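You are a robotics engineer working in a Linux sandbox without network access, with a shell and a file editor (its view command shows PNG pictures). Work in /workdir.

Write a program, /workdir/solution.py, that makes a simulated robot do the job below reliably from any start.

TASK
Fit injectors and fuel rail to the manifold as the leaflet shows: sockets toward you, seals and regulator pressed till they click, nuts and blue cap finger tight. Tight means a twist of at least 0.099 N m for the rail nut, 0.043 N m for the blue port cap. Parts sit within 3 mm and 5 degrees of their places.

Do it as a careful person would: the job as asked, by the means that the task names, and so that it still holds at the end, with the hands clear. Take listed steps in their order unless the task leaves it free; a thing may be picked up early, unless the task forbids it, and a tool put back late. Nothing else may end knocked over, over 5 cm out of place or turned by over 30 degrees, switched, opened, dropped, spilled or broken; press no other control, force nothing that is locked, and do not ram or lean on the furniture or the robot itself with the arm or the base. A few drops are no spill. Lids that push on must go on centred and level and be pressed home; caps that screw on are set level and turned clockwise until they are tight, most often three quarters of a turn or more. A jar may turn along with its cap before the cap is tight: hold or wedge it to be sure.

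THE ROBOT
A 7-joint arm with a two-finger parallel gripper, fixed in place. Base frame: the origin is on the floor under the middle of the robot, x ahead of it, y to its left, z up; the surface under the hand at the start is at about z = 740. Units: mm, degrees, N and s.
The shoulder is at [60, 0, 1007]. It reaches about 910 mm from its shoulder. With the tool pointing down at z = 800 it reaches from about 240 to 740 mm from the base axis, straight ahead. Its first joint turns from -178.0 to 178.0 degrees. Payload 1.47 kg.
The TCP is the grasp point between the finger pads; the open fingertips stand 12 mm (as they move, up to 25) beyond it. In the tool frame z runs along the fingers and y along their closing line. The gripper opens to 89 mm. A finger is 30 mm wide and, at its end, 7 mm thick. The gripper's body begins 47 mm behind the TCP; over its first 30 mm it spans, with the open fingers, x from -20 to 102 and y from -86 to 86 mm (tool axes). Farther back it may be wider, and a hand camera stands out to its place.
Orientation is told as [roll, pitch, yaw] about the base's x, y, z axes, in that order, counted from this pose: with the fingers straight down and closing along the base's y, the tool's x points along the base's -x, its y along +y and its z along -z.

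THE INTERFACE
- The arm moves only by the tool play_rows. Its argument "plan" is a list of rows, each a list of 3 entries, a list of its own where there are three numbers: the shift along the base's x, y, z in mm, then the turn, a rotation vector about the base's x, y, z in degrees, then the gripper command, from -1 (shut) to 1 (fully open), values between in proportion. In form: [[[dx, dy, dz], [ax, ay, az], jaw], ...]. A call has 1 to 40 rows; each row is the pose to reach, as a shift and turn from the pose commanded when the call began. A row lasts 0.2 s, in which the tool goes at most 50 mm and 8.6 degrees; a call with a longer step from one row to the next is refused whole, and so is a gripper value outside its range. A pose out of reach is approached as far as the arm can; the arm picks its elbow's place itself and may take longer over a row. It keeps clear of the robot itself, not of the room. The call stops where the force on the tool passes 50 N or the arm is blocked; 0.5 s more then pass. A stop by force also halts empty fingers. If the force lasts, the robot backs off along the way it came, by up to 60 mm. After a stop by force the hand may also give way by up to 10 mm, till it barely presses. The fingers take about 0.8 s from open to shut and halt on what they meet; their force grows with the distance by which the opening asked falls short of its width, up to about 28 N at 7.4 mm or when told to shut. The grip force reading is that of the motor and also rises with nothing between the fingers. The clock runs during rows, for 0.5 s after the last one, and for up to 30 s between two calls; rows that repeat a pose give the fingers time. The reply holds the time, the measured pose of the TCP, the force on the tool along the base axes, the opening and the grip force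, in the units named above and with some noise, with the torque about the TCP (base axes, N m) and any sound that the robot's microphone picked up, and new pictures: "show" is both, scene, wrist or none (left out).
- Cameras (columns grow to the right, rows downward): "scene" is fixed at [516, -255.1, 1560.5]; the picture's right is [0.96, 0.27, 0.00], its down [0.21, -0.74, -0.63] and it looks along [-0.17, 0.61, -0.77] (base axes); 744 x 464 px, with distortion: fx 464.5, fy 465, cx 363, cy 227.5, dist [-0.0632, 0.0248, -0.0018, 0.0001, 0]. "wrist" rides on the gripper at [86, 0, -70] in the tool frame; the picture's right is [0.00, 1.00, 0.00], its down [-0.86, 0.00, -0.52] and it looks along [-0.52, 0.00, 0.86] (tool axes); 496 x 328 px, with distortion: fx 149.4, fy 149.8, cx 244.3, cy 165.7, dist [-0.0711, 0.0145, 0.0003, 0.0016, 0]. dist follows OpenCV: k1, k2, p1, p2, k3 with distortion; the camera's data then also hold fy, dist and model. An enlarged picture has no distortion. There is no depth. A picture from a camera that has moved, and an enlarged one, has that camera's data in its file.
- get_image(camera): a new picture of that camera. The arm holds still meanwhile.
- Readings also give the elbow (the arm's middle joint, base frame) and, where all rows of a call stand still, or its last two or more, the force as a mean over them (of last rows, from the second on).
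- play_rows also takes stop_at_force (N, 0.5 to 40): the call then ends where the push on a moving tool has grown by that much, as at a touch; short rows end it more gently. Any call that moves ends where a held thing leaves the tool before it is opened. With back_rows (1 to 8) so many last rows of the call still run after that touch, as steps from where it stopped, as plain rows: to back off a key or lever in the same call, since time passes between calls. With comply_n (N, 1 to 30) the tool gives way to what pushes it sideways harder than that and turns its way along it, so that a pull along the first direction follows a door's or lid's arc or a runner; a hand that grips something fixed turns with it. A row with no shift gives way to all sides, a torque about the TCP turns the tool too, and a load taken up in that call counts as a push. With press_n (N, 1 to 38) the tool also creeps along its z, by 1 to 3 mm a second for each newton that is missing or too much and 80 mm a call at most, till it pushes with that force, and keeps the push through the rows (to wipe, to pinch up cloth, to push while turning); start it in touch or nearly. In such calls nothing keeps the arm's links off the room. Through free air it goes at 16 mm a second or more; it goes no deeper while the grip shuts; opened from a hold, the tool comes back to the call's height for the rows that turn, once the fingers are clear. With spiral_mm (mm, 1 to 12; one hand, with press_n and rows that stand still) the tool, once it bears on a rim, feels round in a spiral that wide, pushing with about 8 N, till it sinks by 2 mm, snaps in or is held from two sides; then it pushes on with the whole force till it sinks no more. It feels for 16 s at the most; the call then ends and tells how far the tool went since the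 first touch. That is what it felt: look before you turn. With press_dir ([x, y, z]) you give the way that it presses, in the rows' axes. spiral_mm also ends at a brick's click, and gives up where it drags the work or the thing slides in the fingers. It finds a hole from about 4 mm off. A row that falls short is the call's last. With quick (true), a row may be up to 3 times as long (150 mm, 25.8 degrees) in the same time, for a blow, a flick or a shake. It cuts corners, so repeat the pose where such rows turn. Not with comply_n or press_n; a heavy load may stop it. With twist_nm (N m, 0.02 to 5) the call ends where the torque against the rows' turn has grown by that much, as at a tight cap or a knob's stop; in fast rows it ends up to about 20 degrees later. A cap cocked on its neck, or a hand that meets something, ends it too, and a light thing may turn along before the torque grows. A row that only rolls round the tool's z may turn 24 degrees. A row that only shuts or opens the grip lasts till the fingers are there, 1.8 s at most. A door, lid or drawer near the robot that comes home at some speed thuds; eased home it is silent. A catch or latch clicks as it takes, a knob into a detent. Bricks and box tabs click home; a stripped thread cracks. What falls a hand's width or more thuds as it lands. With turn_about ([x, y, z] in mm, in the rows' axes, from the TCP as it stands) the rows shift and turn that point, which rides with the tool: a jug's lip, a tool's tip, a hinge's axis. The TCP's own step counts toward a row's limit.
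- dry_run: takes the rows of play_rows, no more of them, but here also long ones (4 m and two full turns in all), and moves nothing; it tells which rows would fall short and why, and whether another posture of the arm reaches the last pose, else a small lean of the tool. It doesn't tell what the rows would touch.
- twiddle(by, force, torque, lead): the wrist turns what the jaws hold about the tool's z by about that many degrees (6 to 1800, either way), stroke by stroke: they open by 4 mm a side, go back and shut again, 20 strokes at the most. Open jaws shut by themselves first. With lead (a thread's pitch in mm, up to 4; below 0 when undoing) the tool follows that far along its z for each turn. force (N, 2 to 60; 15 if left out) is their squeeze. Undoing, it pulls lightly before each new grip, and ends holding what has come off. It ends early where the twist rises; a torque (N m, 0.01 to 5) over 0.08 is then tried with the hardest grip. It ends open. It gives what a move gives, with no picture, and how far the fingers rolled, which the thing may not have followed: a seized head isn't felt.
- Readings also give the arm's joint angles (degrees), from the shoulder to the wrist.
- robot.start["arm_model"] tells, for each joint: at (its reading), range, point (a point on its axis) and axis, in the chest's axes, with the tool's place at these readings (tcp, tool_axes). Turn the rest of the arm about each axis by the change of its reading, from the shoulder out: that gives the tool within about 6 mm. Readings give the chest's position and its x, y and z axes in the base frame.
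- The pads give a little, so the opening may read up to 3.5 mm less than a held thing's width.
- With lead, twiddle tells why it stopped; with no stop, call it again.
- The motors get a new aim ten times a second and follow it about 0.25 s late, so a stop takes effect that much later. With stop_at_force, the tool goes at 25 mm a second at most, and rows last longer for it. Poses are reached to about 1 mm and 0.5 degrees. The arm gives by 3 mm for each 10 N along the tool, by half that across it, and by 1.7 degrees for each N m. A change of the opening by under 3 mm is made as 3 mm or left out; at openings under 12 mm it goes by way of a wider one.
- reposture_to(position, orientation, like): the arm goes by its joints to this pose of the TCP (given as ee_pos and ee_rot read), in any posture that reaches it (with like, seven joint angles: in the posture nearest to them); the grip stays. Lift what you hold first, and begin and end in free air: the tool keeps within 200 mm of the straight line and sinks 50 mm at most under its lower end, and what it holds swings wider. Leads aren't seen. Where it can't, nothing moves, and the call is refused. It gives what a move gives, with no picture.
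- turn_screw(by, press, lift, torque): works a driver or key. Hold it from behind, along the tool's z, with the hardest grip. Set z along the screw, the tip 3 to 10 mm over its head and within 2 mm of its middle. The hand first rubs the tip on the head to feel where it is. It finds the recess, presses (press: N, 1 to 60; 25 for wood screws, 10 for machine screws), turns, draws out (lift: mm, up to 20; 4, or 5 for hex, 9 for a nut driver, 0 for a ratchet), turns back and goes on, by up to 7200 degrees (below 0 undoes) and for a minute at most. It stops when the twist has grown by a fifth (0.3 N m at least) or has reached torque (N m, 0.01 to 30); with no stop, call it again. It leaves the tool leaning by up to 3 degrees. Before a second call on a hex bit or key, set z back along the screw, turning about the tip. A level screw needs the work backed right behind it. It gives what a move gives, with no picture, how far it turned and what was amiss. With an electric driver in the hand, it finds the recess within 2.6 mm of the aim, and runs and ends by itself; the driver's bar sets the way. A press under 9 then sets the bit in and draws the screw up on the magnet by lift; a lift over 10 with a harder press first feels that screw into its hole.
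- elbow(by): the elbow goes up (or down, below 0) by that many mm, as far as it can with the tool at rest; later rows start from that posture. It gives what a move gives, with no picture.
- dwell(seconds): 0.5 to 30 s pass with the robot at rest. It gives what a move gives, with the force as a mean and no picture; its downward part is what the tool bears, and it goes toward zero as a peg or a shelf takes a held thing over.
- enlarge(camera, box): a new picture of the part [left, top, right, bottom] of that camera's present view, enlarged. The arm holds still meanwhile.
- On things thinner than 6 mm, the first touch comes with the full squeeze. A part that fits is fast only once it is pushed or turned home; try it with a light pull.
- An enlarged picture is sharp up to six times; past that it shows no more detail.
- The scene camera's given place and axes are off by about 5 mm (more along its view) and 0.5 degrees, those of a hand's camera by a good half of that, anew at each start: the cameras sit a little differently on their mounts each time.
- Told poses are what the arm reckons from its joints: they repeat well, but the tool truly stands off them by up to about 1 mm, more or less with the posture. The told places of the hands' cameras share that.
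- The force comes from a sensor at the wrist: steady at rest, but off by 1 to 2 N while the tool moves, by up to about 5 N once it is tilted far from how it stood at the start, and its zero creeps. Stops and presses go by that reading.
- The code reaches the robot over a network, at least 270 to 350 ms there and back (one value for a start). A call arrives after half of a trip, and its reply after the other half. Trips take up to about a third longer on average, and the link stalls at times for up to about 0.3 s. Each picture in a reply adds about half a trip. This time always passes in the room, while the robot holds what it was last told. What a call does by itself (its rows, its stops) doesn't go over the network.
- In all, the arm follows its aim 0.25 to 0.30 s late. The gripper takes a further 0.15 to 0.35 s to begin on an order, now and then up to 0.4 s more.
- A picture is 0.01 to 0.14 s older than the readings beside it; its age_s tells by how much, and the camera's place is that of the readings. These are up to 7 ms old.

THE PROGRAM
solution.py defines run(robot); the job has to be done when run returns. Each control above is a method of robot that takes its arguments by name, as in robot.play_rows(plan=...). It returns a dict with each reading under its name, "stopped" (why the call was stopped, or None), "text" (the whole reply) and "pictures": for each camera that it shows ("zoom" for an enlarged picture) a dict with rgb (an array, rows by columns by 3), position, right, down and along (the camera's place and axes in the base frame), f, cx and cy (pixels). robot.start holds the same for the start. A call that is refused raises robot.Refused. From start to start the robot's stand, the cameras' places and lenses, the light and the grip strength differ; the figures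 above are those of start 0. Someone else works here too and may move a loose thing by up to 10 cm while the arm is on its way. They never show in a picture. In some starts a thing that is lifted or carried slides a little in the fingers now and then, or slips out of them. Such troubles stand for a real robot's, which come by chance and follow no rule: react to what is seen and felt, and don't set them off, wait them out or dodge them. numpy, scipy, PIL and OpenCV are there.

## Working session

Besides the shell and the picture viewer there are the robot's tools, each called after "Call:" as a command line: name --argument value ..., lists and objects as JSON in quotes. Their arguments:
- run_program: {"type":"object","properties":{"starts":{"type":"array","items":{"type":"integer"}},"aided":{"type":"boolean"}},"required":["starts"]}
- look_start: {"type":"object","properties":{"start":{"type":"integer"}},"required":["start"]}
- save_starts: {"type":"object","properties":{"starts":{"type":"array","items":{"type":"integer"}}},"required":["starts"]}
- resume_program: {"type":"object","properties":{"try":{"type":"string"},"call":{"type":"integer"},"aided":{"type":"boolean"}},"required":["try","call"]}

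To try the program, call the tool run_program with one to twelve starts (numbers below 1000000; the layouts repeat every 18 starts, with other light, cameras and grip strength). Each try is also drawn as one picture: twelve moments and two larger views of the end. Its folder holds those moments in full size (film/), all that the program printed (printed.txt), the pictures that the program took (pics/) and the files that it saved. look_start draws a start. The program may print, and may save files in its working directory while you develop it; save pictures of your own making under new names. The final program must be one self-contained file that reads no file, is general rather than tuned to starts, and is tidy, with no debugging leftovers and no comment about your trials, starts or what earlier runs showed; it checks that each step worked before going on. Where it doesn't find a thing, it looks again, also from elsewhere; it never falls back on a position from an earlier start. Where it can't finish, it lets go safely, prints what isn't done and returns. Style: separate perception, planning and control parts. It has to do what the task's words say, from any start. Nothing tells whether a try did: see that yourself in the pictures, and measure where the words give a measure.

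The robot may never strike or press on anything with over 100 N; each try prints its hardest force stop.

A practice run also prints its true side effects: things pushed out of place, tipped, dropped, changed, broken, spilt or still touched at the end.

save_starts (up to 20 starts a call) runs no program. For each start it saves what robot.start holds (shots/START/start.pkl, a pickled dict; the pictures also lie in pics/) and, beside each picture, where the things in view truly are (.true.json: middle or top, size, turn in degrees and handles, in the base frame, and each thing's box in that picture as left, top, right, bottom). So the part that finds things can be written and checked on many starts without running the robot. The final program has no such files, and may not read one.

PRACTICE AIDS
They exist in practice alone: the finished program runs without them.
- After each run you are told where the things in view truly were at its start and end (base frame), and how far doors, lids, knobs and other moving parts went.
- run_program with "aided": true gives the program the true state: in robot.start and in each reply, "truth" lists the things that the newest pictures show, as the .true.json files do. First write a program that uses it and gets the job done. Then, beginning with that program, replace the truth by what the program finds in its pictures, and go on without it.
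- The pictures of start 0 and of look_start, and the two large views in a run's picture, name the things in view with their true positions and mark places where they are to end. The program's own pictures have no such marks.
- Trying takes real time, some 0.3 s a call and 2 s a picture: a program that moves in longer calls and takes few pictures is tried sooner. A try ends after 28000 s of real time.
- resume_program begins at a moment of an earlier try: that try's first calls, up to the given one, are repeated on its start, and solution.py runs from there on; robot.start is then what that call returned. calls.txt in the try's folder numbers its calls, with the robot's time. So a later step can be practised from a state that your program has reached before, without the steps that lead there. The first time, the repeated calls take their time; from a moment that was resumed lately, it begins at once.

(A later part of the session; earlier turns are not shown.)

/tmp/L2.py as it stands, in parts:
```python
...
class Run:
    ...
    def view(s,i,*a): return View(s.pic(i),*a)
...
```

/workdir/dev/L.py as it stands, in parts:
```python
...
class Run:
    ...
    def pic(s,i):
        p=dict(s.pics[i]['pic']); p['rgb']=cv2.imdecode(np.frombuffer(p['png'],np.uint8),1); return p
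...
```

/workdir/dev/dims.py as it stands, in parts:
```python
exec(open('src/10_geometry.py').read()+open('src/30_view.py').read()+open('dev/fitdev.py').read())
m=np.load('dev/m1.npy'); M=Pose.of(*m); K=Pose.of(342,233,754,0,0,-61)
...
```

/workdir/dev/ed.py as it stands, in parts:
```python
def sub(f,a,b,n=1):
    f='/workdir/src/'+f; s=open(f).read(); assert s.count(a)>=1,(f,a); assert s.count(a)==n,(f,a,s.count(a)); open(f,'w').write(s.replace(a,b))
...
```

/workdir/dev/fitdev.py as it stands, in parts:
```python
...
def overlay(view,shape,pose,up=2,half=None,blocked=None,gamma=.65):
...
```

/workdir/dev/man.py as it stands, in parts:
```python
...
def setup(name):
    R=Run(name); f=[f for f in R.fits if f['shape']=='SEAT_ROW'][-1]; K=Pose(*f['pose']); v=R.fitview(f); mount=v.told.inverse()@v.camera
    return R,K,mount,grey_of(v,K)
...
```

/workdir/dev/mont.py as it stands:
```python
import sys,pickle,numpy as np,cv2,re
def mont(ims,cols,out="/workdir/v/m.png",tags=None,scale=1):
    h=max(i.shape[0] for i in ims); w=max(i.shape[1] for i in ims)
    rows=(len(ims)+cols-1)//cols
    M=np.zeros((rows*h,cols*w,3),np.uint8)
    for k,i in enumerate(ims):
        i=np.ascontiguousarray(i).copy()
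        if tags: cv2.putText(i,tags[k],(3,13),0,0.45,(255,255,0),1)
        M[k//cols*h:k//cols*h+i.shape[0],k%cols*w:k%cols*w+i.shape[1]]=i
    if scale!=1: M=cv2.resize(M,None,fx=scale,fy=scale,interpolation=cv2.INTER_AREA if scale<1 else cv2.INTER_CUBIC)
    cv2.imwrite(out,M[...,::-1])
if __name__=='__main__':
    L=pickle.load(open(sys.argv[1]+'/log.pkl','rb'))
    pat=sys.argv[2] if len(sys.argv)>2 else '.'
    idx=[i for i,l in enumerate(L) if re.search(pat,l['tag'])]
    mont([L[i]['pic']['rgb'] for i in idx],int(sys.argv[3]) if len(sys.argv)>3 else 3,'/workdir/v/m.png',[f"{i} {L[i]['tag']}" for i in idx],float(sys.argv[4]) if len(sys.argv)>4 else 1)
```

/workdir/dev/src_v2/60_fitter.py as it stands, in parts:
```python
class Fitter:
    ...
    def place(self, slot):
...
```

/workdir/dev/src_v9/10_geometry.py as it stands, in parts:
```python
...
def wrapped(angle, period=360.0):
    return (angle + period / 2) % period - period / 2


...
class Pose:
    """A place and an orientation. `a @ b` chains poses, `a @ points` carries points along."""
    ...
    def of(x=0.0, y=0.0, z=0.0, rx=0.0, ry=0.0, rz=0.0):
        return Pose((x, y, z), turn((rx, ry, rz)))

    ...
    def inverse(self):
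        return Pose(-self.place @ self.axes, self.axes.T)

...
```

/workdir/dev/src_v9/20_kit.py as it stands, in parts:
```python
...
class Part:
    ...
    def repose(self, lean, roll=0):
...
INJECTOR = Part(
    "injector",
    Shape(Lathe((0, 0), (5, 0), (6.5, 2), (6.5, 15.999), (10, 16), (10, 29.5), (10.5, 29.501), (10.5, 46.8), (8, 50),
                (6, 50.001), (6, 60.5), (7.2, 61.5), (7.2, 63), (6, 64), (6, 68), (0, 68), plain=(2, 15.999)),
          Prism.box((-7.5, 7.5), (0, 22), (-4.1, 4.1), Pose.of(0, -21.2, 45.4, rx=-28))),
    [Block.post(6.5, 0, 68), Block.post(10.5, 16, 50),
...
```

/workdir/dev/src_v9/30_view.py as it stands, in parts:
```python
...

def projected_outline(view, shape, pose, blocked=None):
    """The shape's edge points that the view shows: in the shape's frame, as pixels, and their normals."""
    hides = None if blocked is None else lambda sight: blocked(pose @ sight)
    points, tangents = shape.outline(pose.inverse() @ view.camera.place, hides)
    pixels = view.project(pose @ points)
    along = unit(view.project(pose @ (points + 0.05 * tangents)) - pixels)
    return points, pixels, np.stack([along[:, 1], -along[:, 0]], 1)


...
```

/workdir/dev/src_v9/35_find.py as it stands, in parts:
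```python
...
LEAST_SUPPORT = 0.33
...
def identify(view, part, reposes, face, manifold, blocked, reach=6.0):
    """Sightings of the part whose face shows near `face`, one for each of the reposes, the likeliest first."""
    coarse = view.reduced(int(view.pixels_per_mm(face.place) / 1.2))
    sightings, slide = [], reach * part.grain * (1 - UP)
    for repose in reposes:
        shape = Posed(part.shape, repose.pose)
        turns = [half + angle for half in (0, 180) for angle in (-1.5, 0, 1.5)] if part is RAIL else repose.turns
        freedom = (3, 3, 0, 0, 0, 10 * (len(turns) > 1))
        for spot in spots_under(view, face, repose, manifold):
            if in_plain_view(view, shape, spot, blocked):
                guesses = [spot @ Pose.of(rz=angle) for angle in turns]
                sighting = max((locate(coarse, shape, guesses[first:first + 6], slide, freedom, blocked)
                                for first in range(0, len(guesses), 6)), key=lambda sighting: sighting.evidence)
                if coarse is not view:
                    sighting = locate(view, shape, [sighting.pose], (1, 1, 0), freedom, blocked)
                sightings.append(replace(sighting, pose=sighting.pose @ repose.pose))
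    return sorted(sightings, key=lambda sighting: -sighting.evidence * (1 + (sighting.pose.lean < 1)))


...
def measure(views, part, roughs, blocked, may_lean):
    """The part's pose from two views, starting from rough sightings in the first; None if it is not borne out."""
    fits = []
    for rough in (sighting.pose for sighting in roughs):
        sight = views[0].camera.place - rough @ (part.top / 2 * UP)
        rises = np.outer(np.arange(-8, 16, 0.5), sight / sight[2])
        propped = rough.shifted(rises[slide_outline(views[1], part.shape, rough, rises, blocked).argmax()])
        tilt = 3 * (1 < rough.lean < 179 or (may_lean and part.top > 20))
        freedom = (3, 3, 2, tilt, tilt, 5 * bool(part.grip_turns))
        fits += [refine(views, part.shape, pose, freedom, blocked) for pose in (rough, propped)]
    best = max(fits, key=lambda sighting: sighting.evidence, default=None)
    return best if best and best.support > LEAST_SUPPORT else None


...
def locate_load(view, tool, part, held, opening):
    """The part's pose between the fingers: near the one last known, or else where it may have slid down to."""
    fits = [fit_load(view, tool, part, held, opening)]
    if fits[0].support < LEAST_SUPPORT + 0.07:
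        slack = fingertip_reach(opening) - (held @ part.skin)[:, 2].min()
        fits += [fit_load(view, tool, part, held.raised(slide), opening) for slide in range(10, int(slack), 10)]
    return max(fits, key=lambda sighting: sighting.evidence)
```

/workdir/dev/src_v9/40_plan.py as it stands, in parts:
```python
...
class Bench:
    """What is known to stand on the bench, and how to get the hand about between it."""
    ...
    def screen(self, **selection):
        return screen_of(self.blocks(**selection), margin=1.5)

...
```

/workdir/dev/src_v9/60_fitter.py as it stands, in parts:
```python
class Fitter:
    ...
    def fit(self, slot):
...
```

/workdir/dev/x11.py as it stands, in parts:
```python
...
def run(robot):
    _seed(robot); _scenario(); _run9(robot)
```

```bash
cd /workdir && cat dev/hook.py dev/L.py dev/man.py dev/t19.py dev/story.py; ls runs/032_start37; python dev/story.py 032_start37 240 330 | cut -c1-220 | head -90
```

```text
# ---------------------------------------------------------------- DEV HOOK
import pickle as _pk, time as _time, traceback as _tb, functools as _ft
np.set_printoptions(suppress=True,precision=2,linewidth=200)
_LOG=[]; _CTX=dict(call=0,t=0,stack=[])
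def _pack(pic):
    pic['id']=sum(1 for l in _LOG if l['k']=='pic')
    d={k:v for k,v in pic.items() if k!='rgb'}; d['png']=cv2.imencode('.png',pic['rgb'])[1].tobytes()
    _LOG.append(dict(k='pic',pic=d,call=_CTX['call'],stack=list(_CTX['stack']),reading=_CTX.get('reading')))
_TR=open('trace.txt','w')
def _say(*a): print(f"[{_CTX['call']} {_CTX['t']:.0f}s]"+' '*len(_CTX['stack']),*a,file=_TR,flush=True)
class _Spy:
    def __init__(s,robot):
        s._r=robot; s.Refused=robot.Refused; s.start=robot.start
        _LOG.append(dict(k='call',name='start',kw={},reply={k:v for k,v in robot.start.items() if k!='pictures'},call=0,stack=[]))
        for p in robot.start.get('pictures',{}).values(): _pack(p)
    def __getattr__(s,name):
        def call(**kw):
            r=getattr(s._r,name)(**kw); _CTX['call']+=1; _CTX['t']=r.get('time',_CTX['t'])
            rep={k:v for k,v in r.items() if k!='pictures'}; B=getattr(_CTX.get('job'),'bench',None)
            if B: rep['K']=(B.manifold.place,B.manifold.axes)
            if 'ee_pos' in r: _CTX['reading']={k:v for k,v in rep.items() if k not in('text','truth')}
            _LOG.append(dict(k='call',name=name,kw=kw,reply=rep,call=_CTX['call'],stack=list(_CTX['stack'])))
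            for p in (r.get('pictures') or {}).values(): _pack(p)
            heard=[l for l in r['text'].split('\n') if l.startswith('heard')]
            if heard or (r.get('stopped') and 'as much as was asked' not in r['stopped']): _say('!!',name,heard,(r.get('stopped') or '')[:150])
            return r
        return call
_vinit=View.__init__
def _v(self,picture,*a):
    _vinit(self,picture,*a); self.id=picture.get('id')
View.__init__=_v
def _name(shape):
    for k,v in globals().items():
        if v is shape: return k
        if getattr(v,'shape',None) is shape: return k+'.shape'
    return '?'
_refine=refine
def refine(views,shape,pose,*a,**kw):
    s=_refine(views,shape,pose,*a,**kw)
    _LOG.append(dict(k='fit',id=[v.id for v in views],cam=[(v.camera.place,v.camera.axes) for v in views],shape=_name(shape),pose=(s.pose.place,s.pose.axes),support=s.support,call=_CTX['call'],stack=list(_CTX['stack'])))
    return s
def _short(x):
    J=_CTX.get('job'); K=getattr(getattr(J,'bench',None),'manifold',None)
    if isinstance(x,Pose):
        p=K.inverse()@x if K is not None and np.linalg.norm(x.place)>400 else x
        return f"P{p.place}h{p.heading:.1f}l{p.lean:.1f}"
    if isinstance(x,Sighting): return f"S({_short(x.pose)},{x.support:.2f},#{x.view.id})"
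    if isinstance(x,Grip): return f'G(p{np.degrees(np.arcsin(x.tool.axes[2,0])):.0f},w{x.width:.0f}/{x.opening:.0f})'
    if isinstance(x,Thing): return x.part.name[:3]+_short(x.pose)
    if hasattr(x,'name'): return str(x.name)+(_short(x.pose) if hasattr(x,'pose') and isinstance(x.pose,Pose) else '')
    if isinstance(x,(list,tuple)): return '('+','.join(_short(y) for y in x[:16])+')'
    if isinstance(x,(float,np.floating)): return f'{x:.2f}'
    if isinstance(x,(int,str,bool,type(None),np.bool_)): return str(x)
    if isinstance(x,np.ndarray) and x.size<7: return str(x)
    return type(x).__name__
def _more(J,n):
    if n=='survey': return ' '.join(t.part.name[:3]+str((J.bench.manifold.inverse()@t.middle).round().astype(int)).replace('  ',' ')+(f'l{t.pose.lean:.0f}' if t.pose.lean>1 else '') for t in J.bench.loose)
    if n in('still_holds','grasp') and J.load: return f"{_short(J.load)} w{J.arm.opening} f{J.arm.reading['grip_force']} J{np.round(J.arm.reading['joint angles']).astype(int)}"
    if n in('measure_slot',): return ''
    return ''
def _trace(cls,quiet=()):
    for n,f in list(vars(cls).items()):
        if callable(f) and not isinstance(f,staticmethod) and not n.startswith('__') and n not in quiet:
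            def wrap(n=n,f=f):
                def g(self,*a,**kw):
                    if cls.__name__=='Fitter': _CTX['job']=self
                    _CTX['stack'].append(n)
                    try: r=f(self,*a,**kw)
                    except Exception as e:
                        _CTX['stack'].pop(); _say(n,_short(a),'RAISED',type(e).__name__,str(e)[:100]); raise
                    _CTX['stack'].pop(); _say(n,_short(a),'->',_short(r),_more(self,n)); return r
                return g
            setattr(cls,n,wrap())
_trace(Fitter,quiet=('overviews','lift','facing_kit','travel','look_twice','withdraw','let_go','retry','place','fit','work'))
_run=run
def run(robot):
    t0=_time.time()
    try: _run(_Spy(robot))
    finally:
        _say('real',round(_time.time()-t0),'s'); _pk.dump(_LOG,open('log.pkl','wb'))
import glob,sys,pickle,time
exec(''.join(open(f).read() for f in sorted(glob.glob('/workdir/src/*.py')))+open('/workdir/dev/fitdev.py').read())
class Run:
    def __init__(s,name):
        s.name=name; s.log=pickle.load(open(f'/workdir/runs/{name}/log.pkl','rb'))
        s.pics=[l for l in s.log if l['k']=='pic']; s.calls=[l for l in s.log if l['k']=='call']; s.fits=[l for l in s.log if l['k']=='fit']
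        t=[x for x in s.calls[0]['reply'].get('truth',[]) if 'red' in x['name']]
        if t: s.K=Pose.of(*t[0]['centre'][:2],754,0,0,t[0]['yaw'])@Pose.of(0,77.4,0)
    def pic(s,i):
        p=dict(s.pics[i]['pic']); p['rgb']=cv2.imdecode(np.frombuffer(p['png'],np.uint8),1); return p
    def view(s,i,*a): return View(s.pic(i),*a)
    def fitview(s,f,k=0):
        v=s.view(f['id'][k]); v.camera=Pose(*f['cam'][k]); return v
    def tool(s,i):
        r=s.pics[i]['reading']; return Pose(r['ee_pos'],Rotation.from_euler('xyz',r['ee_rot'],degrees=True).as_matrix()@TOOL_DOWN)
exec(open('/workdir/dev/L.py').read())
def setup(name):
    R=Run(name); f=[f for f in R.fits if f['shape']=='SEAT_ROW'][-1]; K=Pose(*f['pose']); v=R.fitview(f); mount=v.told.inverse()@v.camera
    return R,K,mount,grey_of(v,K)
def wire(v,K,blocks,up=2):
    im=cv2.resize(np.clip((v.rgb/255.)**.7*270,0,255).astype(np.uint8),None,fx=up,fy=up,interpolation=cv2.INTER_CUBIC)
    for b in blocks:
        if b.radius: s=Shape(Lathe((0,b.z[0]),(b.radius,b.z[0]),(b.radius,b.z[1]),(0,b.z[1]),centre=(b.x[0],b.y[0])))
        else: s=Shape(Prism.box(b.x,b.y,b.z))
        p=projected_outline(v,s,K@b.pose)[1]
        for x,y in (p+.5)*up-.5:
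            if 0<=x<im.shape[1] and 0<=y<im.shape[0]: im[int(y),int(x)]=(255,0,255)
    return im
# close-look recognition on the odd examines of aided runs: t19.py k n run...
exec(open('/workdir/dev/man.py').read())
ORDER=[SEAL,INJECTOR,SPACER,RAIL,NUT,REGULATOR,CAP]; KEY={'sea':'seal','inj':'yellow','spa':'spacer','nut':'nut','reg':'regul','blu':'cap'}
USUAL=np.array([(-264,-49+50*i) for i in range(4)]+[(-207,-49+50*i) for i in range(4)]+[(207,-49),(207,1),(205,50),(205,100),(258,-15),(262,75)])
def cases(name):
    R,K,mount,grey=setup(name); seen=set()
    for l in open(f'/workdir/runs/{name}/trace.txt'):
        m=re.match(r'\[(\d+) \d+s\] *examine \((\w+)P\[([^\]]*)\]h(\S+)l([\d.]+),ndarray\) -> (\w+)',l)
        if not m or m[2]=='rai': continue
        n=int(m[1]); p=np.array(m[3].split(),float); part=[q for q in ORDER if q.name[:3]==m[2]][0]; lean=float(m[5])
        if lean<1 and np.linalg.norm(USUAL-p[:2],axis=1).min()<4: continue
        if m[6]!='None' and any(np.linalg.norm(p-s.home)<4 for s in SLOTS if s.part is part): continue
        key=(m[2],*(p/12).round(),round(lean/30))
        if key in seen: continue
        seen.add(key); ids=[i for i,q in enumerate(R.pics) if n-2<=q['call']<=n]
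        if len(ids)!=2: continue
        views=[R.view(i,mount,grey) for i in ids]
        # the point that both pictures are centred on
        rays=[(v.camera.place,v.camera.axes@unit(np.append((np.array(v.rgb.shape[1::-1])/2-v.centre)/v.focal,1))) for v in views]
        A=sum(np.eye(3)-np.outer(d,d) for o,d in rays); mid=np.linalg.solve(A,sum((np.eye(3)-np.outer(d,d))@o for o,d in rays))
        if np.linalg.norm(mid-K@p)>part.top/2+6: mid=K@p+(part.top/2*UP if lean<20 else 0)
        T=[x for c in R.calls[max(n-25,0):n+1] for x in c['reply'].get('truth') or [] if KEY[m[2]] in x['name'] and 'centre' in x]
        T=[x for x in T if np.linalg.norm((x['centre']-mid)[:2])<20 and abs(x['centre'][2]-mid[2])<25][-1:]
        B=Bench(K); B.fitted={s:Thing(s.part,K@Pose(s.home),s) for s in SLOTS if ORDER.index(s.part)<ORDER.index(part)}
        face=Pose(mid+(part.face_height-part.top/2 if lean<20 else part.width/4)*UP,K.axes)
        yield f'{name[1:3]}/{name[-2:]}:{n}',part,views,face,K,B,T[0] if T else None
if __name__=='__main__':
  out=[]
  for name in sys.argv[1:]:
    for tag,part,views,face,K,B,T in cases(name):
        t=time.time(); s=recognise(views,part,face,K,B.screen()); th=Thing(part,s.pose) if s else None
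        tint=max(tint_match(v,th.skin[None],part.tint).mean() for v in views) if s else 0
        err=np.linalg.norm(th.middle-T['centre']) if s and T else -1
        print(tag,part.name[:3],f"T{T.get('tilt')}" if T else 'x',(K.inverse()@face.place).round().astype(int),f"l{s.pose.lean:.0f} s{s.support:.2f} e{s.evidence:.0f} tint{tint:.2f} err{err:.0f} room{int(bool(B.has_room_for(th,None)))}" if s else None,f'{time.time()-t:.0f}s',flush=True)
# story.py RUN [from [to]] : the trace without the routine, with the truth of things out of their usual places
exec(open('/workdir/dev/L.py').read())
R=Run(sys.argv[1]); a=int(sys.argv[2]) if len(sys.argv)>2 else 0; b=int(sys.argv[3]) if len(sys.argv)>3 else 10**6
USUAL=np.array([(-269,-49+50*i,36) for i in range(4)]+[(-264,-55+50*i,36) for i in range(4)]+[(-207,-49+50*i,6) for i in range(4)]+[(207,-49,5),(207,1,5),(205,50,15),(205,100,15),(258,-15,7),(262,75,26),(0,-78,23)]
  +[(x,0,64) for x in SEAT_XS]+[(x,-6,88) for x in SEAT_XS]+[(x,26,121) for x in STUD_XS]+[(x,26,146) for x in STUD_XS]+[(-13,13,132),(0,13,132),(136,0,166),(-136,0,153)])
K=Pose(*[c['reply']['K'] for c in R.calls if 'K' in c['reply']][40])
def odd(call):
    seen={}
    for c in R.calls[max(call-9,0):call+1]:
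        for x in c['reply'].get('truth') or []:
            if any(w in x['name'] for w in('manifold','board','leaflet','rag','bag')): continue
            p=K.inverse()@x['centre']
            if np.linalg.norm(USUAL-p,axis=1).min()>(16 if 'red' in x['name'] else 5) or x.get('tilt',0)>3: seen[(x['name'].split()[-1][:3],*(p/5).round())]=f"{x['name'].split()[-1][:3]}({p[0]:.0f},{p[1]:.0f},{p[2]:.0f})t{x.get('tilt')}y{wrapped(x.get('yaw',0)-K.heading):.0f}"
    return ' '.join(seen.values())
last=None
for l in open(f'/workdir/runs/{sys.argv[1]}/trace.txt'):
    m=re.match(r'\[(\d+) (\d+)s\] *(.*)',l.strip()); call=int(m[1]); s=m[3]
    if not a<=call<=b: continue
    if re.match(r'patch_views|measure_slot.*->|empty_hand.*->|set_in|pick_up|track_down.*->|inspect.*->|note_loss|press_home.*->|still_holds \(\) -> True|rescue.*->|calibrate|find_manifold|set_up',s) or 'dev drop' in s or "thud" in s or "snap" in s: continue
    if s.startswith('survey'):
        odds=[t for t in re.findall(r'\w+\[[^\]]*\](?:l\d+)?',s.split('None')[-1]) if 'l' in t.split(']')[1] or np.linalg.norm(USUAL[:,:2]-np.array(re.findall(r'-?\d+',t)[:2],float),axis=1).min()>7 and not t.startswith('rai[ 0 -9')]
        s='survey '+' '.join(odds)+'  TRUE '+odd(call)
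    s=re.sub(r'(\d)\.\d+',r'\1',s); s=re.sub(r'\s+',' ',s).replace(',ndarray','').replace('RAISED Mishap','!').replace('P[ ','[').replace('P[','[').replace('.','').replace(' ]',']')
    s=re.sub(r' J\[.*','',s)
    if s.startswith('put_down'): s+=' TRUE '+odd(call+6)
    print(call,s[:200])
calls.txt
film
film.png
log.pkl
pics
printed.txt
solution.py
trace.txt
243 examine (inj[-125 0 53]h0l0) -> inj[-125 0 53]h-1l0
251 examine (inj[-264 -0 0]h0l0) -> inj[-263 -0 1]h-86l0
253 grasp (inj[-263 -0 1]h-86l0,G(p0,w21/33)) ! the fingers met something over the injector
274 survey TRUE 
274 recover () -> None
278 examine (inj[-125 0 53]h0l0) -> inj[-125 0 53]h0l0
286 examine (inj[-264 -1 0]h2l0) -> inj[-263 -1 2]h-86l0
288 grasp (inj[-263 -1 2]h-86l0,G(p16,w21/33)) ! the fingers met something over the injector
295 survey TRUE 
295 recover () -> None
299 examine (inj[-125 0 53]h0l0) -> inj[-125 0 54]h0l0
307 examine (inj[-264 0 0]h5l0) -> inj[-264 0 2]h4l0
311 grasp (inj[-264 0 2]h4l0,G(p0,w21/33)) -> None inj[0 -0 60]h90l179 w20 f27
313 DROPPED injector [-230 0 155]h93l180
313 still_holds () -> False inj[0 -0 60]h90l179 w0 f22
320 survey inj[-170 3 34] TRUE inj(-263,-7,56)t0y4 inj(-169,-3,34)t0y3
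320 recover () -> None
324 examine (inj[-125 0 53]h0l0) -> inj[-125 0 53]h-0l0
```

```bash
cd /workdir && cat dev/show.py; cat > dev/t24.py <<'EOF'
# wrong heading examine
exec(open('/workdir/dev/man.py').read())
R,K,mount,grey=setup('032_start37')
ims=[]
for n in (251,286,307):
    ids=[i for i,q in enumerate(R.pics) if n-2<=q['call']<=n]
    print(n,ids)
    for f in R.fits:
        if f['call']==n: 
            p=K.inverse()@Pose(*f['pose']); print('  ',f['id'],f['shape'],p.place.round(1),round(p.heading),round(p.lean),round(f['support'],2))
    ims.append(np.hstack([R.pic(i)['rgb'] for i in ids]))
cv2.imwrite('v/m.png',np.vstack(ims)[...,::-1])
EOF
python dev/t24.py
```

```text
# usage: show.py run fitpicid... : overlays of the last fit on each picture id
exec(open('/workdir/dev/L.py').read())
R=Run(sys.argv[1]); ims=[];tags=[]
for a in sys.argv[2:]:
    raw=a.endswith('r'); i=int(a.rstrip('r')); fs=[f for f in R.fits if i in f['id']]
    im=np.clip((R.pic(i)['rgb']/255.)**.6*280,0,255).astype(np.uint8)
    if fs and not raw:
        f=fs[-1]; im=overlay(R.fitview(f,f['id'].index(i)),eval(f['shape']),Pose(*f['pose']),up=1,gamma=.6)
    ims.append(im); tags.append(f"{i} {R.pics[i]['stack'][-1:]}")
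mont(ims,3,tags=tags)
251 [71, 72]
   [71] ? [-263.7   -0.2    0. ] 0 0 0.58
   [71] ? [-263.7   -0.2    0. ] 69 0 0.42
   [71] ? [-263.7   -0.2    0. ] 164 0 0.53
   [71] ? [-263.7   -0.2    0. ] -166 0 0.49
   [71] ? [-263.8   -0.2    0. ] -86 0 0.58
   [71] ? [-263.7   -0.2    0. ] -14 0 0.48
   [71] ? [-263.7   -0.2    0. ] -87 0 0.48
   [71, 72] INJECTOR.shape [-263.7   -0.2    1.5] -87 0 0.55
   [71, 72] INJECTOR.shape [-263.7   -0.2    1.5] -87 0 0.55
   [71] ? [-272.3  -10.5    0. ] 41 0 0.09
   [71] ? [-262.1   -3.1    0. ] 116 0 0.24
   [71] ? [-266.5   -0.7    0. ] 167 0 0.17
   [71] ? [-266.4    2.2    0. ] -170 0 0.27
   [71] ? [-263.6   -2.9    0. ] -87 0 0.29
   [71] ? [-273.1   -8.5    0. ] -61 0 0.16
   [71] ? [-262.2   -3.     0. ] -87 0 0.16
   [71] ? [-263.9    0.1    0. ] 51 0 0.2
   [71] ? [-265.2   -3.6    0. ] 77 0 0.26
   [71] ? [-266.5   -2.4    0. ] 170 0 0.24
   [71] ? [-266.6   -0.7    0. ] 179 0 0.2
   [71] ? [-261.7   -3.2    0. ] -100 0 0.31
   [71] ? [-263.9   -2.8    0. ] -51 0 0.17
   [71] ? [-261.5   -3.1    0. ] -99 0 0.18
   [71] ? [-265.5   -3.2    0. ] 54 0 0.27
   [71] ? [-264.    -3.9    0. ] 89 0 0.44
   [71] ? [-262.7   -3.4    0. ] 117 0 0.34
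   [71] ? [-265.6   -1.5    0. ] -175 0 0.22
   [71] ? [-263.9   -2.7    0. ] -84 0 0.39
   [71] ? [-265.7    0.9    0. ] -52 0 0.31
   [71] ? [-264.2   -4.2    0. ] 88 0 0.2
   [71] ? [-270.2   -9.3    0. ] 50 0 0.17
   [71] ? [-265.8  -11.1    0. ] 80 0 0.2
   [71] ? [-259.    -9.6    0. ] 127 0 0.17
   [71] ? [-269.7   -4.9    0. ] -129 0 0.2
   [71] ? [-261.9   -6.3    0. ] -88 0 0.25
   [71] ? [-269.6    7.3    0. ] -46 0 0.2
   [71] ? [-261.9   -5.     0. ] -88 0 0.15
   [71, 72] INJECTOR.shape [-263.7   -0.2    1.5] -87 0 0.55
   [71, 72] INJECTOR.shape [-263.7   -0.2    1.5] -87 0 0.55
   [71, 72] INJECTOR.shape [-265.1  -43.6   12.7] -1 94 0.19
   [71, 72] INJECTOR.shape [-264.9  -41.4    5.5] -1 89 0.2
   [71, 72] INJECTOR.shape [-255.6   35.6   11.7] -20 91 0.13
   [71, 72] INJECTOR.shape [-256.    35.7   14.5] -41 91 0.12
   [71, 72] INJECTOR.shape [-262.9   36.2   12.2] 0 90 0.14
   [71, 72] INJECTOR.shape [-264.4   36.3   14.1] 11 91 0.14
   [71, 72] INJECTOR.shape [-263.7   -0.2    1.5] -87 0 0.55
   [71, 72] INJECTOR.shape [-263.7   -0.2    1.5] -87 0 0.55
   [71, 72] INJECTOR.shape [-265.1  -43.6   12.7] -1 94 0.19
   [71, 72] INJECTOR.shape [-264.9  -41.4    5.5] -1 89 0.2
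   [71, 72] INJECTOR.shape [-255.6   35.6   11.7] -20 91 0.13
   [71, 72] INJECTOR.shape [-256.    35.7   14.5] -41 91 0.12
   [71, 72] INJECTOR.shape [-262.9   36.2   12.2] 0 90 0.14
   [71, 72] INJECTOR.shape [-264.4   36.3   14.1] 11 91 0.14
286 [88, 89]
   [88] ? [-264.    -1.2    0. ] 2 0 0.58
   [88] ? [-264.    -1.2    0. ] 72 0 0.44
   [88] ? [-264.    -1.2    0. ] 173 0 0.45
   [88] ? [-264.    -1.2    0. ] -166 0 0.5
   [88] ? [-264.3   -1.2    0. ] -89 0 0.58
   [88] ? [-264.    -1.2    0. ] -14 0 0.48
   [88] ? [-264.    -1.3    0. ] -88 0 0.42
   [88, 89] INJECTOR.shape [-263.9   -1.2    2.2] -87 0 0.56
   [88, 89] INJECTOR.shape [-263.9   -1.2    2.2] -87 0 0.56
   [88] ? [-263.2   -1.8    0. ] 48 0 0.17
   [88] ? [-270.    -5.4    0. ] 92 0 0.38
   [88] ? [-266.8   -2.5    0. ] 165 0 0.18
   [88] ? [-266.8    1.2    0. ] -171 0 0.27
   [88] ? [-264.9   -4.1    0. ] -88 0 0.3
   [88] ? [-272.3   -9.2    0. ] -59 0 0.18
   [88] ? [-269.6   -5.1    0. ] 90 0 0.28
   [88] ? [-264.3   -0.8    0. ] 51 0 0.2
   [88] ? [-269.8   -5.3    0. ] 91 0 0.3
   [88] ? [-266.7   -5.3    0. ] 170 0 0.27
   [88] ? [-267.9    3.     0. ] -156 0 0.19
   [88] ? [-261.1   -4.3    0. ] -97 0 0.28
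   [88] ? [-263.9   -3.8    0. ] -48 0 0.16
   [88] ? [-269.6   -5.1    0. ] 90 0 0.21
   [88] ? [-265.6   -4.1    0. ] 54 0 0.26
   [88] ? [-264.4   -5.1    0. ] 86 0 0.44
   [88] ? [-263.    -4.5    0. ] 119 0 0.33
   [88] ? [-266.1   -2.7    0. ] -178 0 0.25
   [88] ? [-264.1   -3.9    0. ] -83 0 0.41
   [88] ? [-263.7   -3.5    0. ] -48 0 0.29
   [88] ? [-264.3   -4.9    0. ] 86 0 0.17
   [88] ? [-270.3  -10.2    0. ] 51 0 0.18
   [88] ? [-266.3  -12.     0. ] 80 0 0.21
   [88] ? [-260.2  -10.3    0. ] 125 0 0.18
   [88] ? [-266.1   -1.4    0. ] -125 0 0.22
   [88] ? [-262.    -7.5    0. ] -87 0 0.26
   [88] ? [-269.8    6.3    0. ] -47 0 0.22
   [88] ? [-262.    -6.1    0. ] -86 0 0.15
   [88, 89] INJECTOR.shape [-263.9   -1.2    2.2] -87 0 0.56
   [88, 89] INJECTOR.shape [-263.9   -1.2    2.2] -87 0 0.56
   [88, 89] INJECTOR.shape [-269.3  -44.2   11. ] -174 91 0.22
   [88, 89] INJECTOR.shape [-269.2  -44.5   11.9] -154 93 0.23
   [88, 89] INJECTOR.shape [-269.2  -44.1   10.9] 178 90 0.17
   [88, 89] INJECTOR.shape [-269.2  -44.1   10.9] 178 90 0.17
   [88, 89] INJECTOR.shape [-267.7  -43.3   10.1] -5 88 0.16
   [88, 89] INJECTOR.shape [-269.   -42.2    3.9] -7 86 0.18
   [88, 89] INJECTOR.shape [-263.9   -1.2    2.2] -87 0 0.56
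   [88, 89] INJECTOR.shape [-263.9   -1.2    2.2] -87 0 0.56
   [88, 89] INJECTOR.shape [-269.3  -44.2   11. ] -174 91 0.22
   [88, 89] INJECTOR.shape [-269.2  -44.5   11.9] -154 93 0.23
   [88, 89] INJECTOR.shape [-269.2  -44.1   10.9] 178 90 0.17
   [88, 89] INJECTOR.shape [-269.2  -44.1   10.9] 178 90 0.17
   [88, 89] INJECTOR.shape [-267.7  -43.3   10.1] -5 88 0.16
   [88, 89] INJECTOR.shape [-269.   -42.2    3.9] -7 86 0.18
307 [97, 98]
   [97] ? [-264.2    0.4    0. ] 4 0 0.6
   [97] ? [-264.2    0.4    0. ] 77 0 0.46
   [97] ? [-264.2    0.4    0. ] -165 0 0.57
   [97] ? [-264.2    0.4    0. ] -165 0 0.52
   [97] ? [-264.4    0.4    0. ] -89 0 0.58
   [97] ? [-264.3    0.4    0. ] -13 0 0.51
   [97] ? [-264.2    0.3    0. ] 4 0 0.63
   [97, 98] INJECTOR.shape [-264.1    0.4    2.6] 5 0 0.68
   [97, 98] INJECTOR.shape [-264.1    0.4    2.6] 5 0 0.67
```

View /workdir/v/m.png

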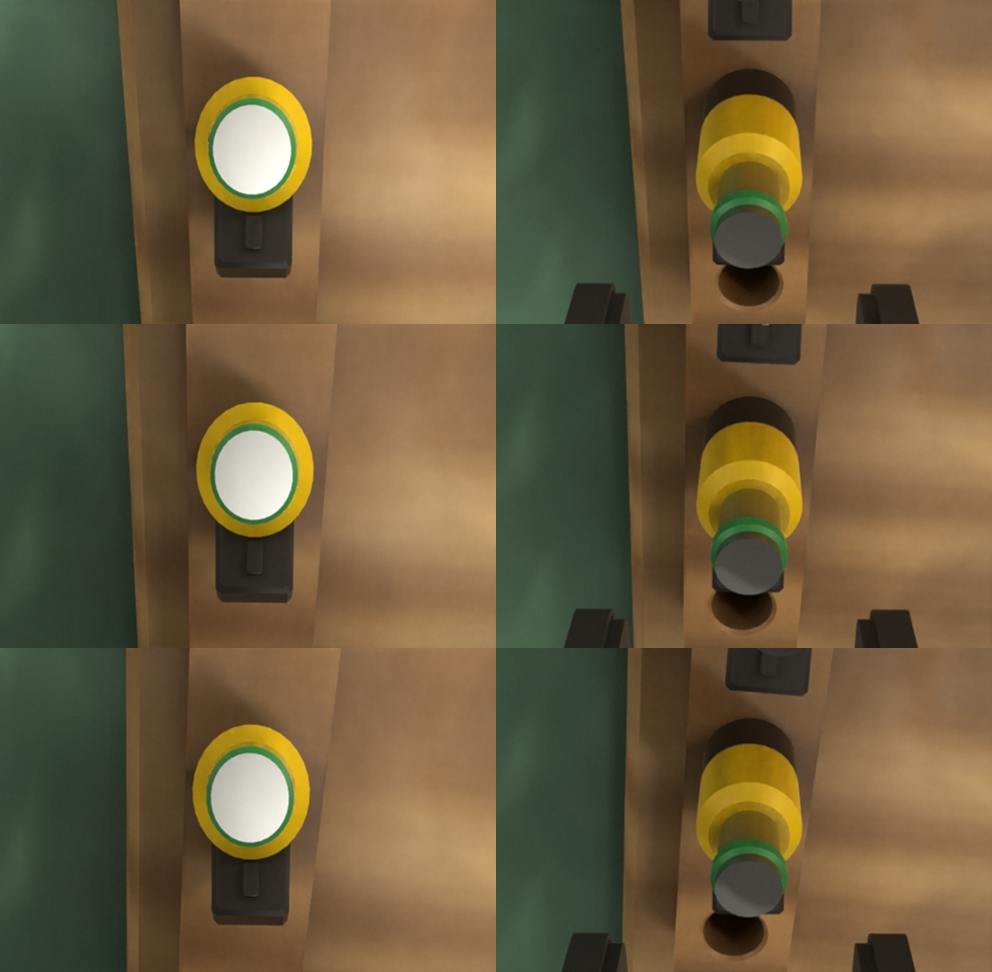

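```bash
cd /workdir && grep -n "def overlay" -A14 dev/fitdev.py; grep -n "def mont" -A12 dev/fitdev.py; cat > dev/t24.py <<'EOF'
# wrong heading examine
exec(open('/workdir/dev/man.py').read())
R,K,mount,grey=setup('032_start37')
ims=[]
for h in (0,-87):
    row=[]
    for i in (71,72):
        v=R.view(i,mount,grey)
        im=overlay(v,INJECTOR.shape,K@Pose.of(-263.7,-.2,2,rz=h),up=2,gamma=.6)
        row.append(im[100:600,300:700])
    ims.append(np.hstack(row))
cv2.imwrite('v/m.png',np.hstack(ims)[...,::-1])
EOF
python dev/t24.py
```

```text
6:def overlay(view,shape,pose,up=2,half=None,blocked=None,gamma=.65):
7-    im=cv2.resize(view.rgb,None,fx=up,fy=up,interpolation=cv2.INTER_CUBIC)
8-    im=np.clip((im/255.)**gamma*280,0,255).astype(np.uint8)
9-    pts,px,n=projected_outline(view,shape,pose,blocked)
10-    if len(px):
11-        off,ok=nearest_edges(view,px,n,2.0)
12-        for u,o,k in zip(px,off,ok):
13-            c=tuple(int(round(x)) for x in (u+.5)*up-.5); cv2.rectangle(im,c,(c[0]+(up>1),c[1]+(up>1)),(0,255,0) if k and abs(o)<1 else (255,0,255),-1)
14-        if half:
15-            u=np.clip((((px.min(0)+px.max(0))/2+.5)*up).astype(int),0,im.shape[1::-1]); im=np.pad(im,((half,half),(half,half),(0,0))); im=im[u[1]:u[1]+2*half,u[0]:u[0]+2*half]
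16-    elif half: im=im[:2*half,:2*half]
17-    return im
18-def fit_dims(make,x0,obs,sig=1.0,iters=4,free=(1,1,0,0,0,0)):
19-    """obs: list of (view,pose); fits dims x with per-view pose freedom (by alternation with joint GN)"""
20-    x=np.array(x0,float); poses=[p for v,p in obs]; free=np.array(free)>0; nf=free.sum()
```

View /workdir/v/m.png

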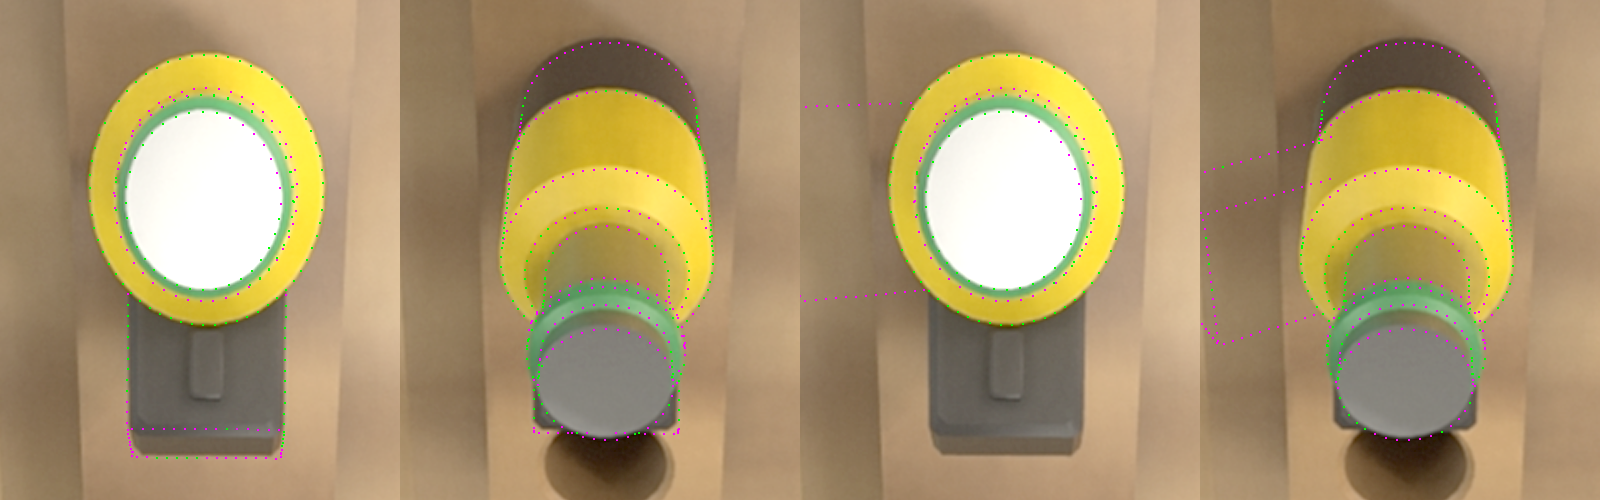

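```bash
cd /workdir && cat dev/ed.py; python - <<'EOF'
import sys; sys.path.insert(0,'dev')
from ed import *
help(sub)
EOF
ls runs | grep -E '^0(2[4-9]|3)' | tr '\n' ' '; df -h /workdir | tail -1
```

```text
def sub(f,a,b,n=1):
    f='/workdir/src/'+f; s=open(f).read(); assert s.count(a)>=1,(f,a); assert s.count(a)==n,(f,a,s.count(a)); open(f,'w').write(s.replace(a,b))
def between(f,a,b,new):
    f='/workdir/src/'+f; s=open(f).read(); assert s.count(a)==1,(f,a,s.count(a)); i=s.index(a); j=s.index(b,i) if b else len(s); open(f,'w').write(s[:i]+new+s[j:])
Help on function sub in module ed:

sub(f, a, b, n=1)

024_start28 024_start29 024_start30 024_start31 024_start32 024_start33 024_start34 024_start35 025_start36 025_start37 025_start38 025_start39 025_start40 025_start41 025_start42 025_start43 026_start0 027_start44 027_start45 027_start46 027_start47 027_start48 027_start49 027_start50 027_start51 028_start52 028_start53 028_start54 028_start55 028_start56 028_start57 028_start58 028_start59 029_start18 029_start19 029_start20 029_start21 029_start22 029_start23 029_start24 029_start25 030_start21 031_start21 032_start36 032_start37 032_start38 032_start39 032_start40 032_start41 032_start42 032_start43 /dev/vda        252G  8.5G   73G  11% /
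```

```bash
cd /workdir && python - <<'EOF'
import sys; sys.path.insert(0,'dev')
from ed import *
sub('35_find.py','''                sighting = max((locate(coarse, shape, guesses[first:first + 6], slide, freedom, blocked)
                                for first in range(0, len(guesses), 6)), key=lambda sighting: sighting.evidence)
                if coarse is not view:
                    sighting = locate(view, shape, [sighting.pose], (1, 1, 0), freedom, blocked)
                sightings.append(replace(sighting, pose=sighting.pose @ repose.pose))
''','''                fits = ranked(locate(coarse, shape, guesses[first:first + 6], slide, freedom, blocked)
                              for first in range(0, len(guesses), 6))
                if coarse is not view:
                    fits = ranked(locate(view, shape, [fit.pose], (1, 1, 0), freedom, blocked) for fit in fits)
                sightings.append(replace(fits[0], pose=fits[0].pose @ repose.pose))
''')
sub('30_view.py','''def projected_outline(''','''def ranked(sightings):
    return sorted(sightings, key=lambda sighting: -sighting.evidence)


def projected_outline(''')
sub('35_find.py','''    best = max(fits, key=lambda sighting: sighting.evidence, default=None)
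    return best if best and best.support > LEAST_SUPPORT else None
''','''    return next((best for best in ranked(fits)[:1] if best.support > LEAST_SUPPORT), None)
''')
sub('35_find.py','''    return next((best for best in ranked(fits)[:1] if best.support > LEAST_SUPPORT), None)
''','''    best = ranked(fits)[0] if fits else None
    return best if best and best.support > LEAST_SUPPORT else None
''')
sub('35_find.py','''    return max(fits, key=lambda sighting: sighting.evidence)''','''    return ranked(fits)[0]''')
EOF
cat > dev/t25.py <<'EOF'
# heading margins in the close looks at upright injectors off the manifold: t25.py run...
exec(open('/workdir/dev/man.py').read())
_loc=locate; REC=[]
def locate(view,shape,guesses,reach,*a,**kw):
    s=_loc(view,shape,guesses,reach,*a,**kw); REC.append((len(guesses),s)); return s
for name in sys.argv[1:]:
    R,K,mount,grey=setup(name); out=[]
    for l in open(f'/workdir/runs/{name}/trace.txt'):
        m=re.match(r'\[(\d+) \d+s\] *examine \(injP\[([^\]]*)\]h(\S+)l([\d.]+),ndarray\) -> injP\[([^\]]*)\]h(\S+)l([\d.]+)',l)
        if not m: continue
        n=int(m[1]); p=np.array(m[5].split(),float)
        if p[2]>20 or float(m[7])>5: continue
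        ids=[i for i,q in enumerate(R.pics) if n-2<=q['call']<=n]
        if len(ids)!=2: continue
        views=[R.view(i,mount,grey) for i in ids]; B=Bench(K); REC.clear(); t=time.time()
        face=K@Pose.of(*np.array(m[2].split(),float)[:2],45,rz=float(m[3]))
        rough=identify(views[0],INJECTOR,INJECTOR.standing,face,K,B.screen(),10.)
        fine=ranked(s for g,s in REC if g==1); coarse=ranked(s for g,s in REC if g>1)
        h=lambda s:(K.inverse()@s.pose).heading
        mg=lambda L:next((L[0].evidence-s.evidence for s in L if abs(wrapped(h(s)-h(L[0])))>20),99)
        out.append(f"{float(m[3]):.0f}/{float(m[6]):.0f}:c{h(coarse[0]):.0f}({mg(coarse):.0f})f{h(fine[0]):.0f}({mg(fine):.0f})")
    print(name,' '.join(out),f'{time.time()-t:.1f}s',flush=True)
EOF
(timeout 550 python dev/t25.py 032_start37 $(ls runs | grep -E '^(024|028)') > /tmp/a.txt 2>&1 &) ; timeout 550 python dev/t25.py $(ls runs | grep -E '^(029|032|027)') > /tmp/b.txt 2>&1; cat /tmp/a.txt /tmp/b.txt | cut -c1-260
```

```text
Traceback (most recent call last):
  File "/workdir/dev/t25.py", line 22, in <module>
    print(name,' '.join(out),f'{time.time()-t:.1f}s',flush=True)
                                            ^
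NameError: name 't' is not defined
```

```bash
cd /workdir && sleep 100; cat /tmp/a.txt | cut -c1-260; grep -m3 "examine (inj" runs/027_start44/trace.txt; sed -i 's/out=\[\]$/out=[]; t=time.time()/' dev/t25.py;  timeout 450 python dev/t25.py $(ls runs | grep -E '^(029|032)') 2>&1 | cut -c1-300
```

```text
032_start37 -0/0:c0(32)f0(49) 0/-87:c-86(1)f0(51) 3/-87:c-89(2)f2(65) 5/5:c4(8)f4(64) -0/3:c4(25)f3(35) 0/-2:c-0(44)f-0(44) 0/0:c0(26)f-0(65) -0/-0:c0(36)f-0(66) 1.3s
024_start28 1/0:c0(56)f0(45) 1/0:c0(53)f0(45) 1/0:c1(44)f0(47) 1/0:c-0(36)f0(57) 1.4s
024_start29 1/0:c0(44)f0(39) 1/-0:c0(34)f0(51) 1/-0:c0(25)f0(44) 1/0:c1(21)f0(48) 1.2s
024_start30 1/-0:c0(56)f0(44) -0/0:c0(20)f0(38) 0/0:c0(45)f0(44) -60/-60:c-60(45)f-60(55) 0/0:c0(36)f0(33) -0/-0:c0(64)f-0(58) 1.0s
024_start31 0/-0:c0(35)f-0(43) 1/0:c0(50)f-0(50) 1/0:c0(9)f0(46) 1/-0:c0(84)f0(88) 1.4s
024_start32 1/0:c0(19)f0(39) 1/-1:c0(28)f0(41) 2/-0:c0(27)f0(47) 1/-0:c1(6)f0(40) 1.2s
024_start33 1/-1:c0(59)f0(43) 0/-0:c0(49)f0(41) 1/-0:c0(43)f0(45) 0/-0:c0(42)f0(50) 1.6s
024_start34 0/1:c0(36)f0(53) 1/-1:c0(28)f0(50) 1/0:c0(15)f0(52) 0/0:c0(68)f0(67) 1.6s
024_start35 1/0:c0(34)f-0(43) 1/0:c0(31)f0(46) 1/0:c0(41)f0(55) 1/0:c0(66)f-0(72) 1.5s
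028_start52  1.7s
028_start53 1/0:c0(45)f0(40) 1/-0:c0(50)f0(42) 2/1:c2(50)f1(50) 1/0:c0(16)f0(50) 0/-0:c0(76)f0(65) 10/7:c7(39)f7(47) 5/7:c7(33)f7(51) 1.2s
028_start54 1/-1:c-0(39)f-0(30) 1/0:c-0(51)f-0(37) 1/-1:c-0(32)f-0(40) 0/-0:c0(42)f-0(29) 1.3s
028_start55 1/-0:c0(45)f0(54) 1/-1:c-0(56)f-1(56) 0/-0:c0(51)f0(36) 1/-0:c1(28)f0(50) 0/0:c1(42)f0(36) 1.4s
028_start56 1/-0:c-0(43)f0(46) -92/-31:c-31(38)f-31(37) 1/-0:c0(47)f0(53) 0/0:c0(46)f0(42) 0/0:c0(45)f0(53) 1.3s
028_start57 1/0:c0(49)f0(47) 1/0:c0(26)f0(43) 1/0:c0(34)f0(46) 1/0:c0(33)f0(49) 1.5s
028_start58  1.6s
028_start59 1/-0:c-0(33)f-0(60) 1/-0:c-0(41)f-0(38) 1/-0:c-0(42)f-0(55) 0/0:c0(24)f-0(51) 0/0:c1(31)f0(44) 1.5s
029_start18 1/-0:c0(45)f-0(37) 1/-1:c0(36)f-0(14) 1/-0:c0(48)f-0(6) 1/-0:c0(53)f-0(24) 0/0:c1(20)f1(57) 1.1s
029_start19 1/0:c0(42)f-0(51) 1/1:c-0(51)f-0(47) 1/0:c-0(39)f-0(45) 0/0:c0(47)f-0(59) 1.4s
029_start20 1/-0:c0(44)f0(50) -0/1:c1(38)f1(47) 1/-0:c0(35)f0(55) 1/-0:c0(49)f0(60) 0/-0:c1(11)f0(56) 1.5s
029_start21 1/0:c0(48)f-0(44) 0/-0:c0(43)f-0(55) 1/0:c0(48)f-0(43) 1/0:c-0(51)f-0(45) 1/0:c0(54)f-0(44) 0/-0:c0(30)f0(50) 1.5s
029_start22 1/-0:c0(28)f-0(39) 1/-0:c0(29)f-0(38) 1/-0:c0(48)f-0(34) 0/-0:c1(63)f-0(44) 0/0:c0(20)f0(41) 1.1s
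029_start23 1/0:c0(50)f-0(35) 0/0:c0(45)f-0(41) 1/1:c0(32)f0(21) 1/-0:c0(17)f0(62) 0/-1:c-0(25)f-1(34) 1.3s
029_start24 1/2:c0(48)f0(47) 1/-0:c0(54)f0(49) 1/0:c-0(22)f-0(20) 1/0:c-0(65)f0(72) 1.7s
029_start25 1/0:c0(47)f0(52) 1/0:c0(37)f0(38) 1/-0:c1(25)f0(27) 0/1:c0(36)f0(41) -0/2:c1(36)f1(46) 1.1s
032_start36 1/0:c1(26)f0(33) 0/-0:c0(32)f-0(38) 0/-1:c0(30)f0(10) 1/-0:c0(50)f-0(41) -0/-0:c-0(47)f0(54) 39/37:c36(25)f38(47) 1.2s
032_start37 -0/0:c0(32)f0(49) 0/-87:c-86(1)f0(51) 3/-87:c-89(2)f2(65) 5/5:c4(8)f4(64) -0/3:c4(25)f3(35) 0/-2:c-0(44)f-0(44) 0/0:c0(26)f-0(65) -0/-0:c0(36)f-0(66) 1.2s
032_start38 1/0:c0(56)f0(47) 1/0:c0(22)f0(43) 0/0:c0(41)f0(49) 0/-0:c0(46)f0(12) 1.4s
032_start39 0/0:c-0(38)f-0(35) 1/0:c0(42)f-0(36) -1/-0:c0(58)f0(65) -0/0:c-0(25)f0(47) 0/-0:c0(55)f0(41) -0/-0:c-0(32)f0(44) 8/6:c6(44)f6(57) 1.2s
032_start40 1/0:c0(52)f0(46) 1/-0:c0(41)f0(50) 1/0:c0(42)f-0(45) 2/1:c0(53)f-0(38) -0/0:c-1(31)f-1(45) 1/0:c1(33)f0(46) -132/-129:c-128(48)f-129(37) 0/1:c1(3)f1(48) 0.9s
032_start41 0/-0:c0(50)f0(43) 0/-0:c-0(48)f-0(37) 1/0:c0(38)f-0(40) 1/0:c0(44)f0(68) -0/1:c1(51)f1(34) -130/-130:c-129(38)f-129(23) -0/0:c0(31)f1(26) 0.9s
032_start42 1/-0:c-0(38)f-0(45) 1/-0:c-0(38)f-0(48) 0/-0:c0(17)f0(35) 0/-0:c0(74)f-0(67) -125/-128:c-128(45)f-128(39) 0/1:c-0(29)f-1(18) -132/-127:c-127(60)f-127(27) -0/0:c0(29)f-0(28) 1.1s
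032_start43 1/0:c0(45)f0(42) 0/-0:c0(29)f0(50) 0/0:c1(49)f0(41) 1/-0:c1(26)f0(43) 1/-0:c1(23)f0(45) -131/-128:c-127(22)f-127(32) -0/2:c2(39)f1(42) 1.1s
```

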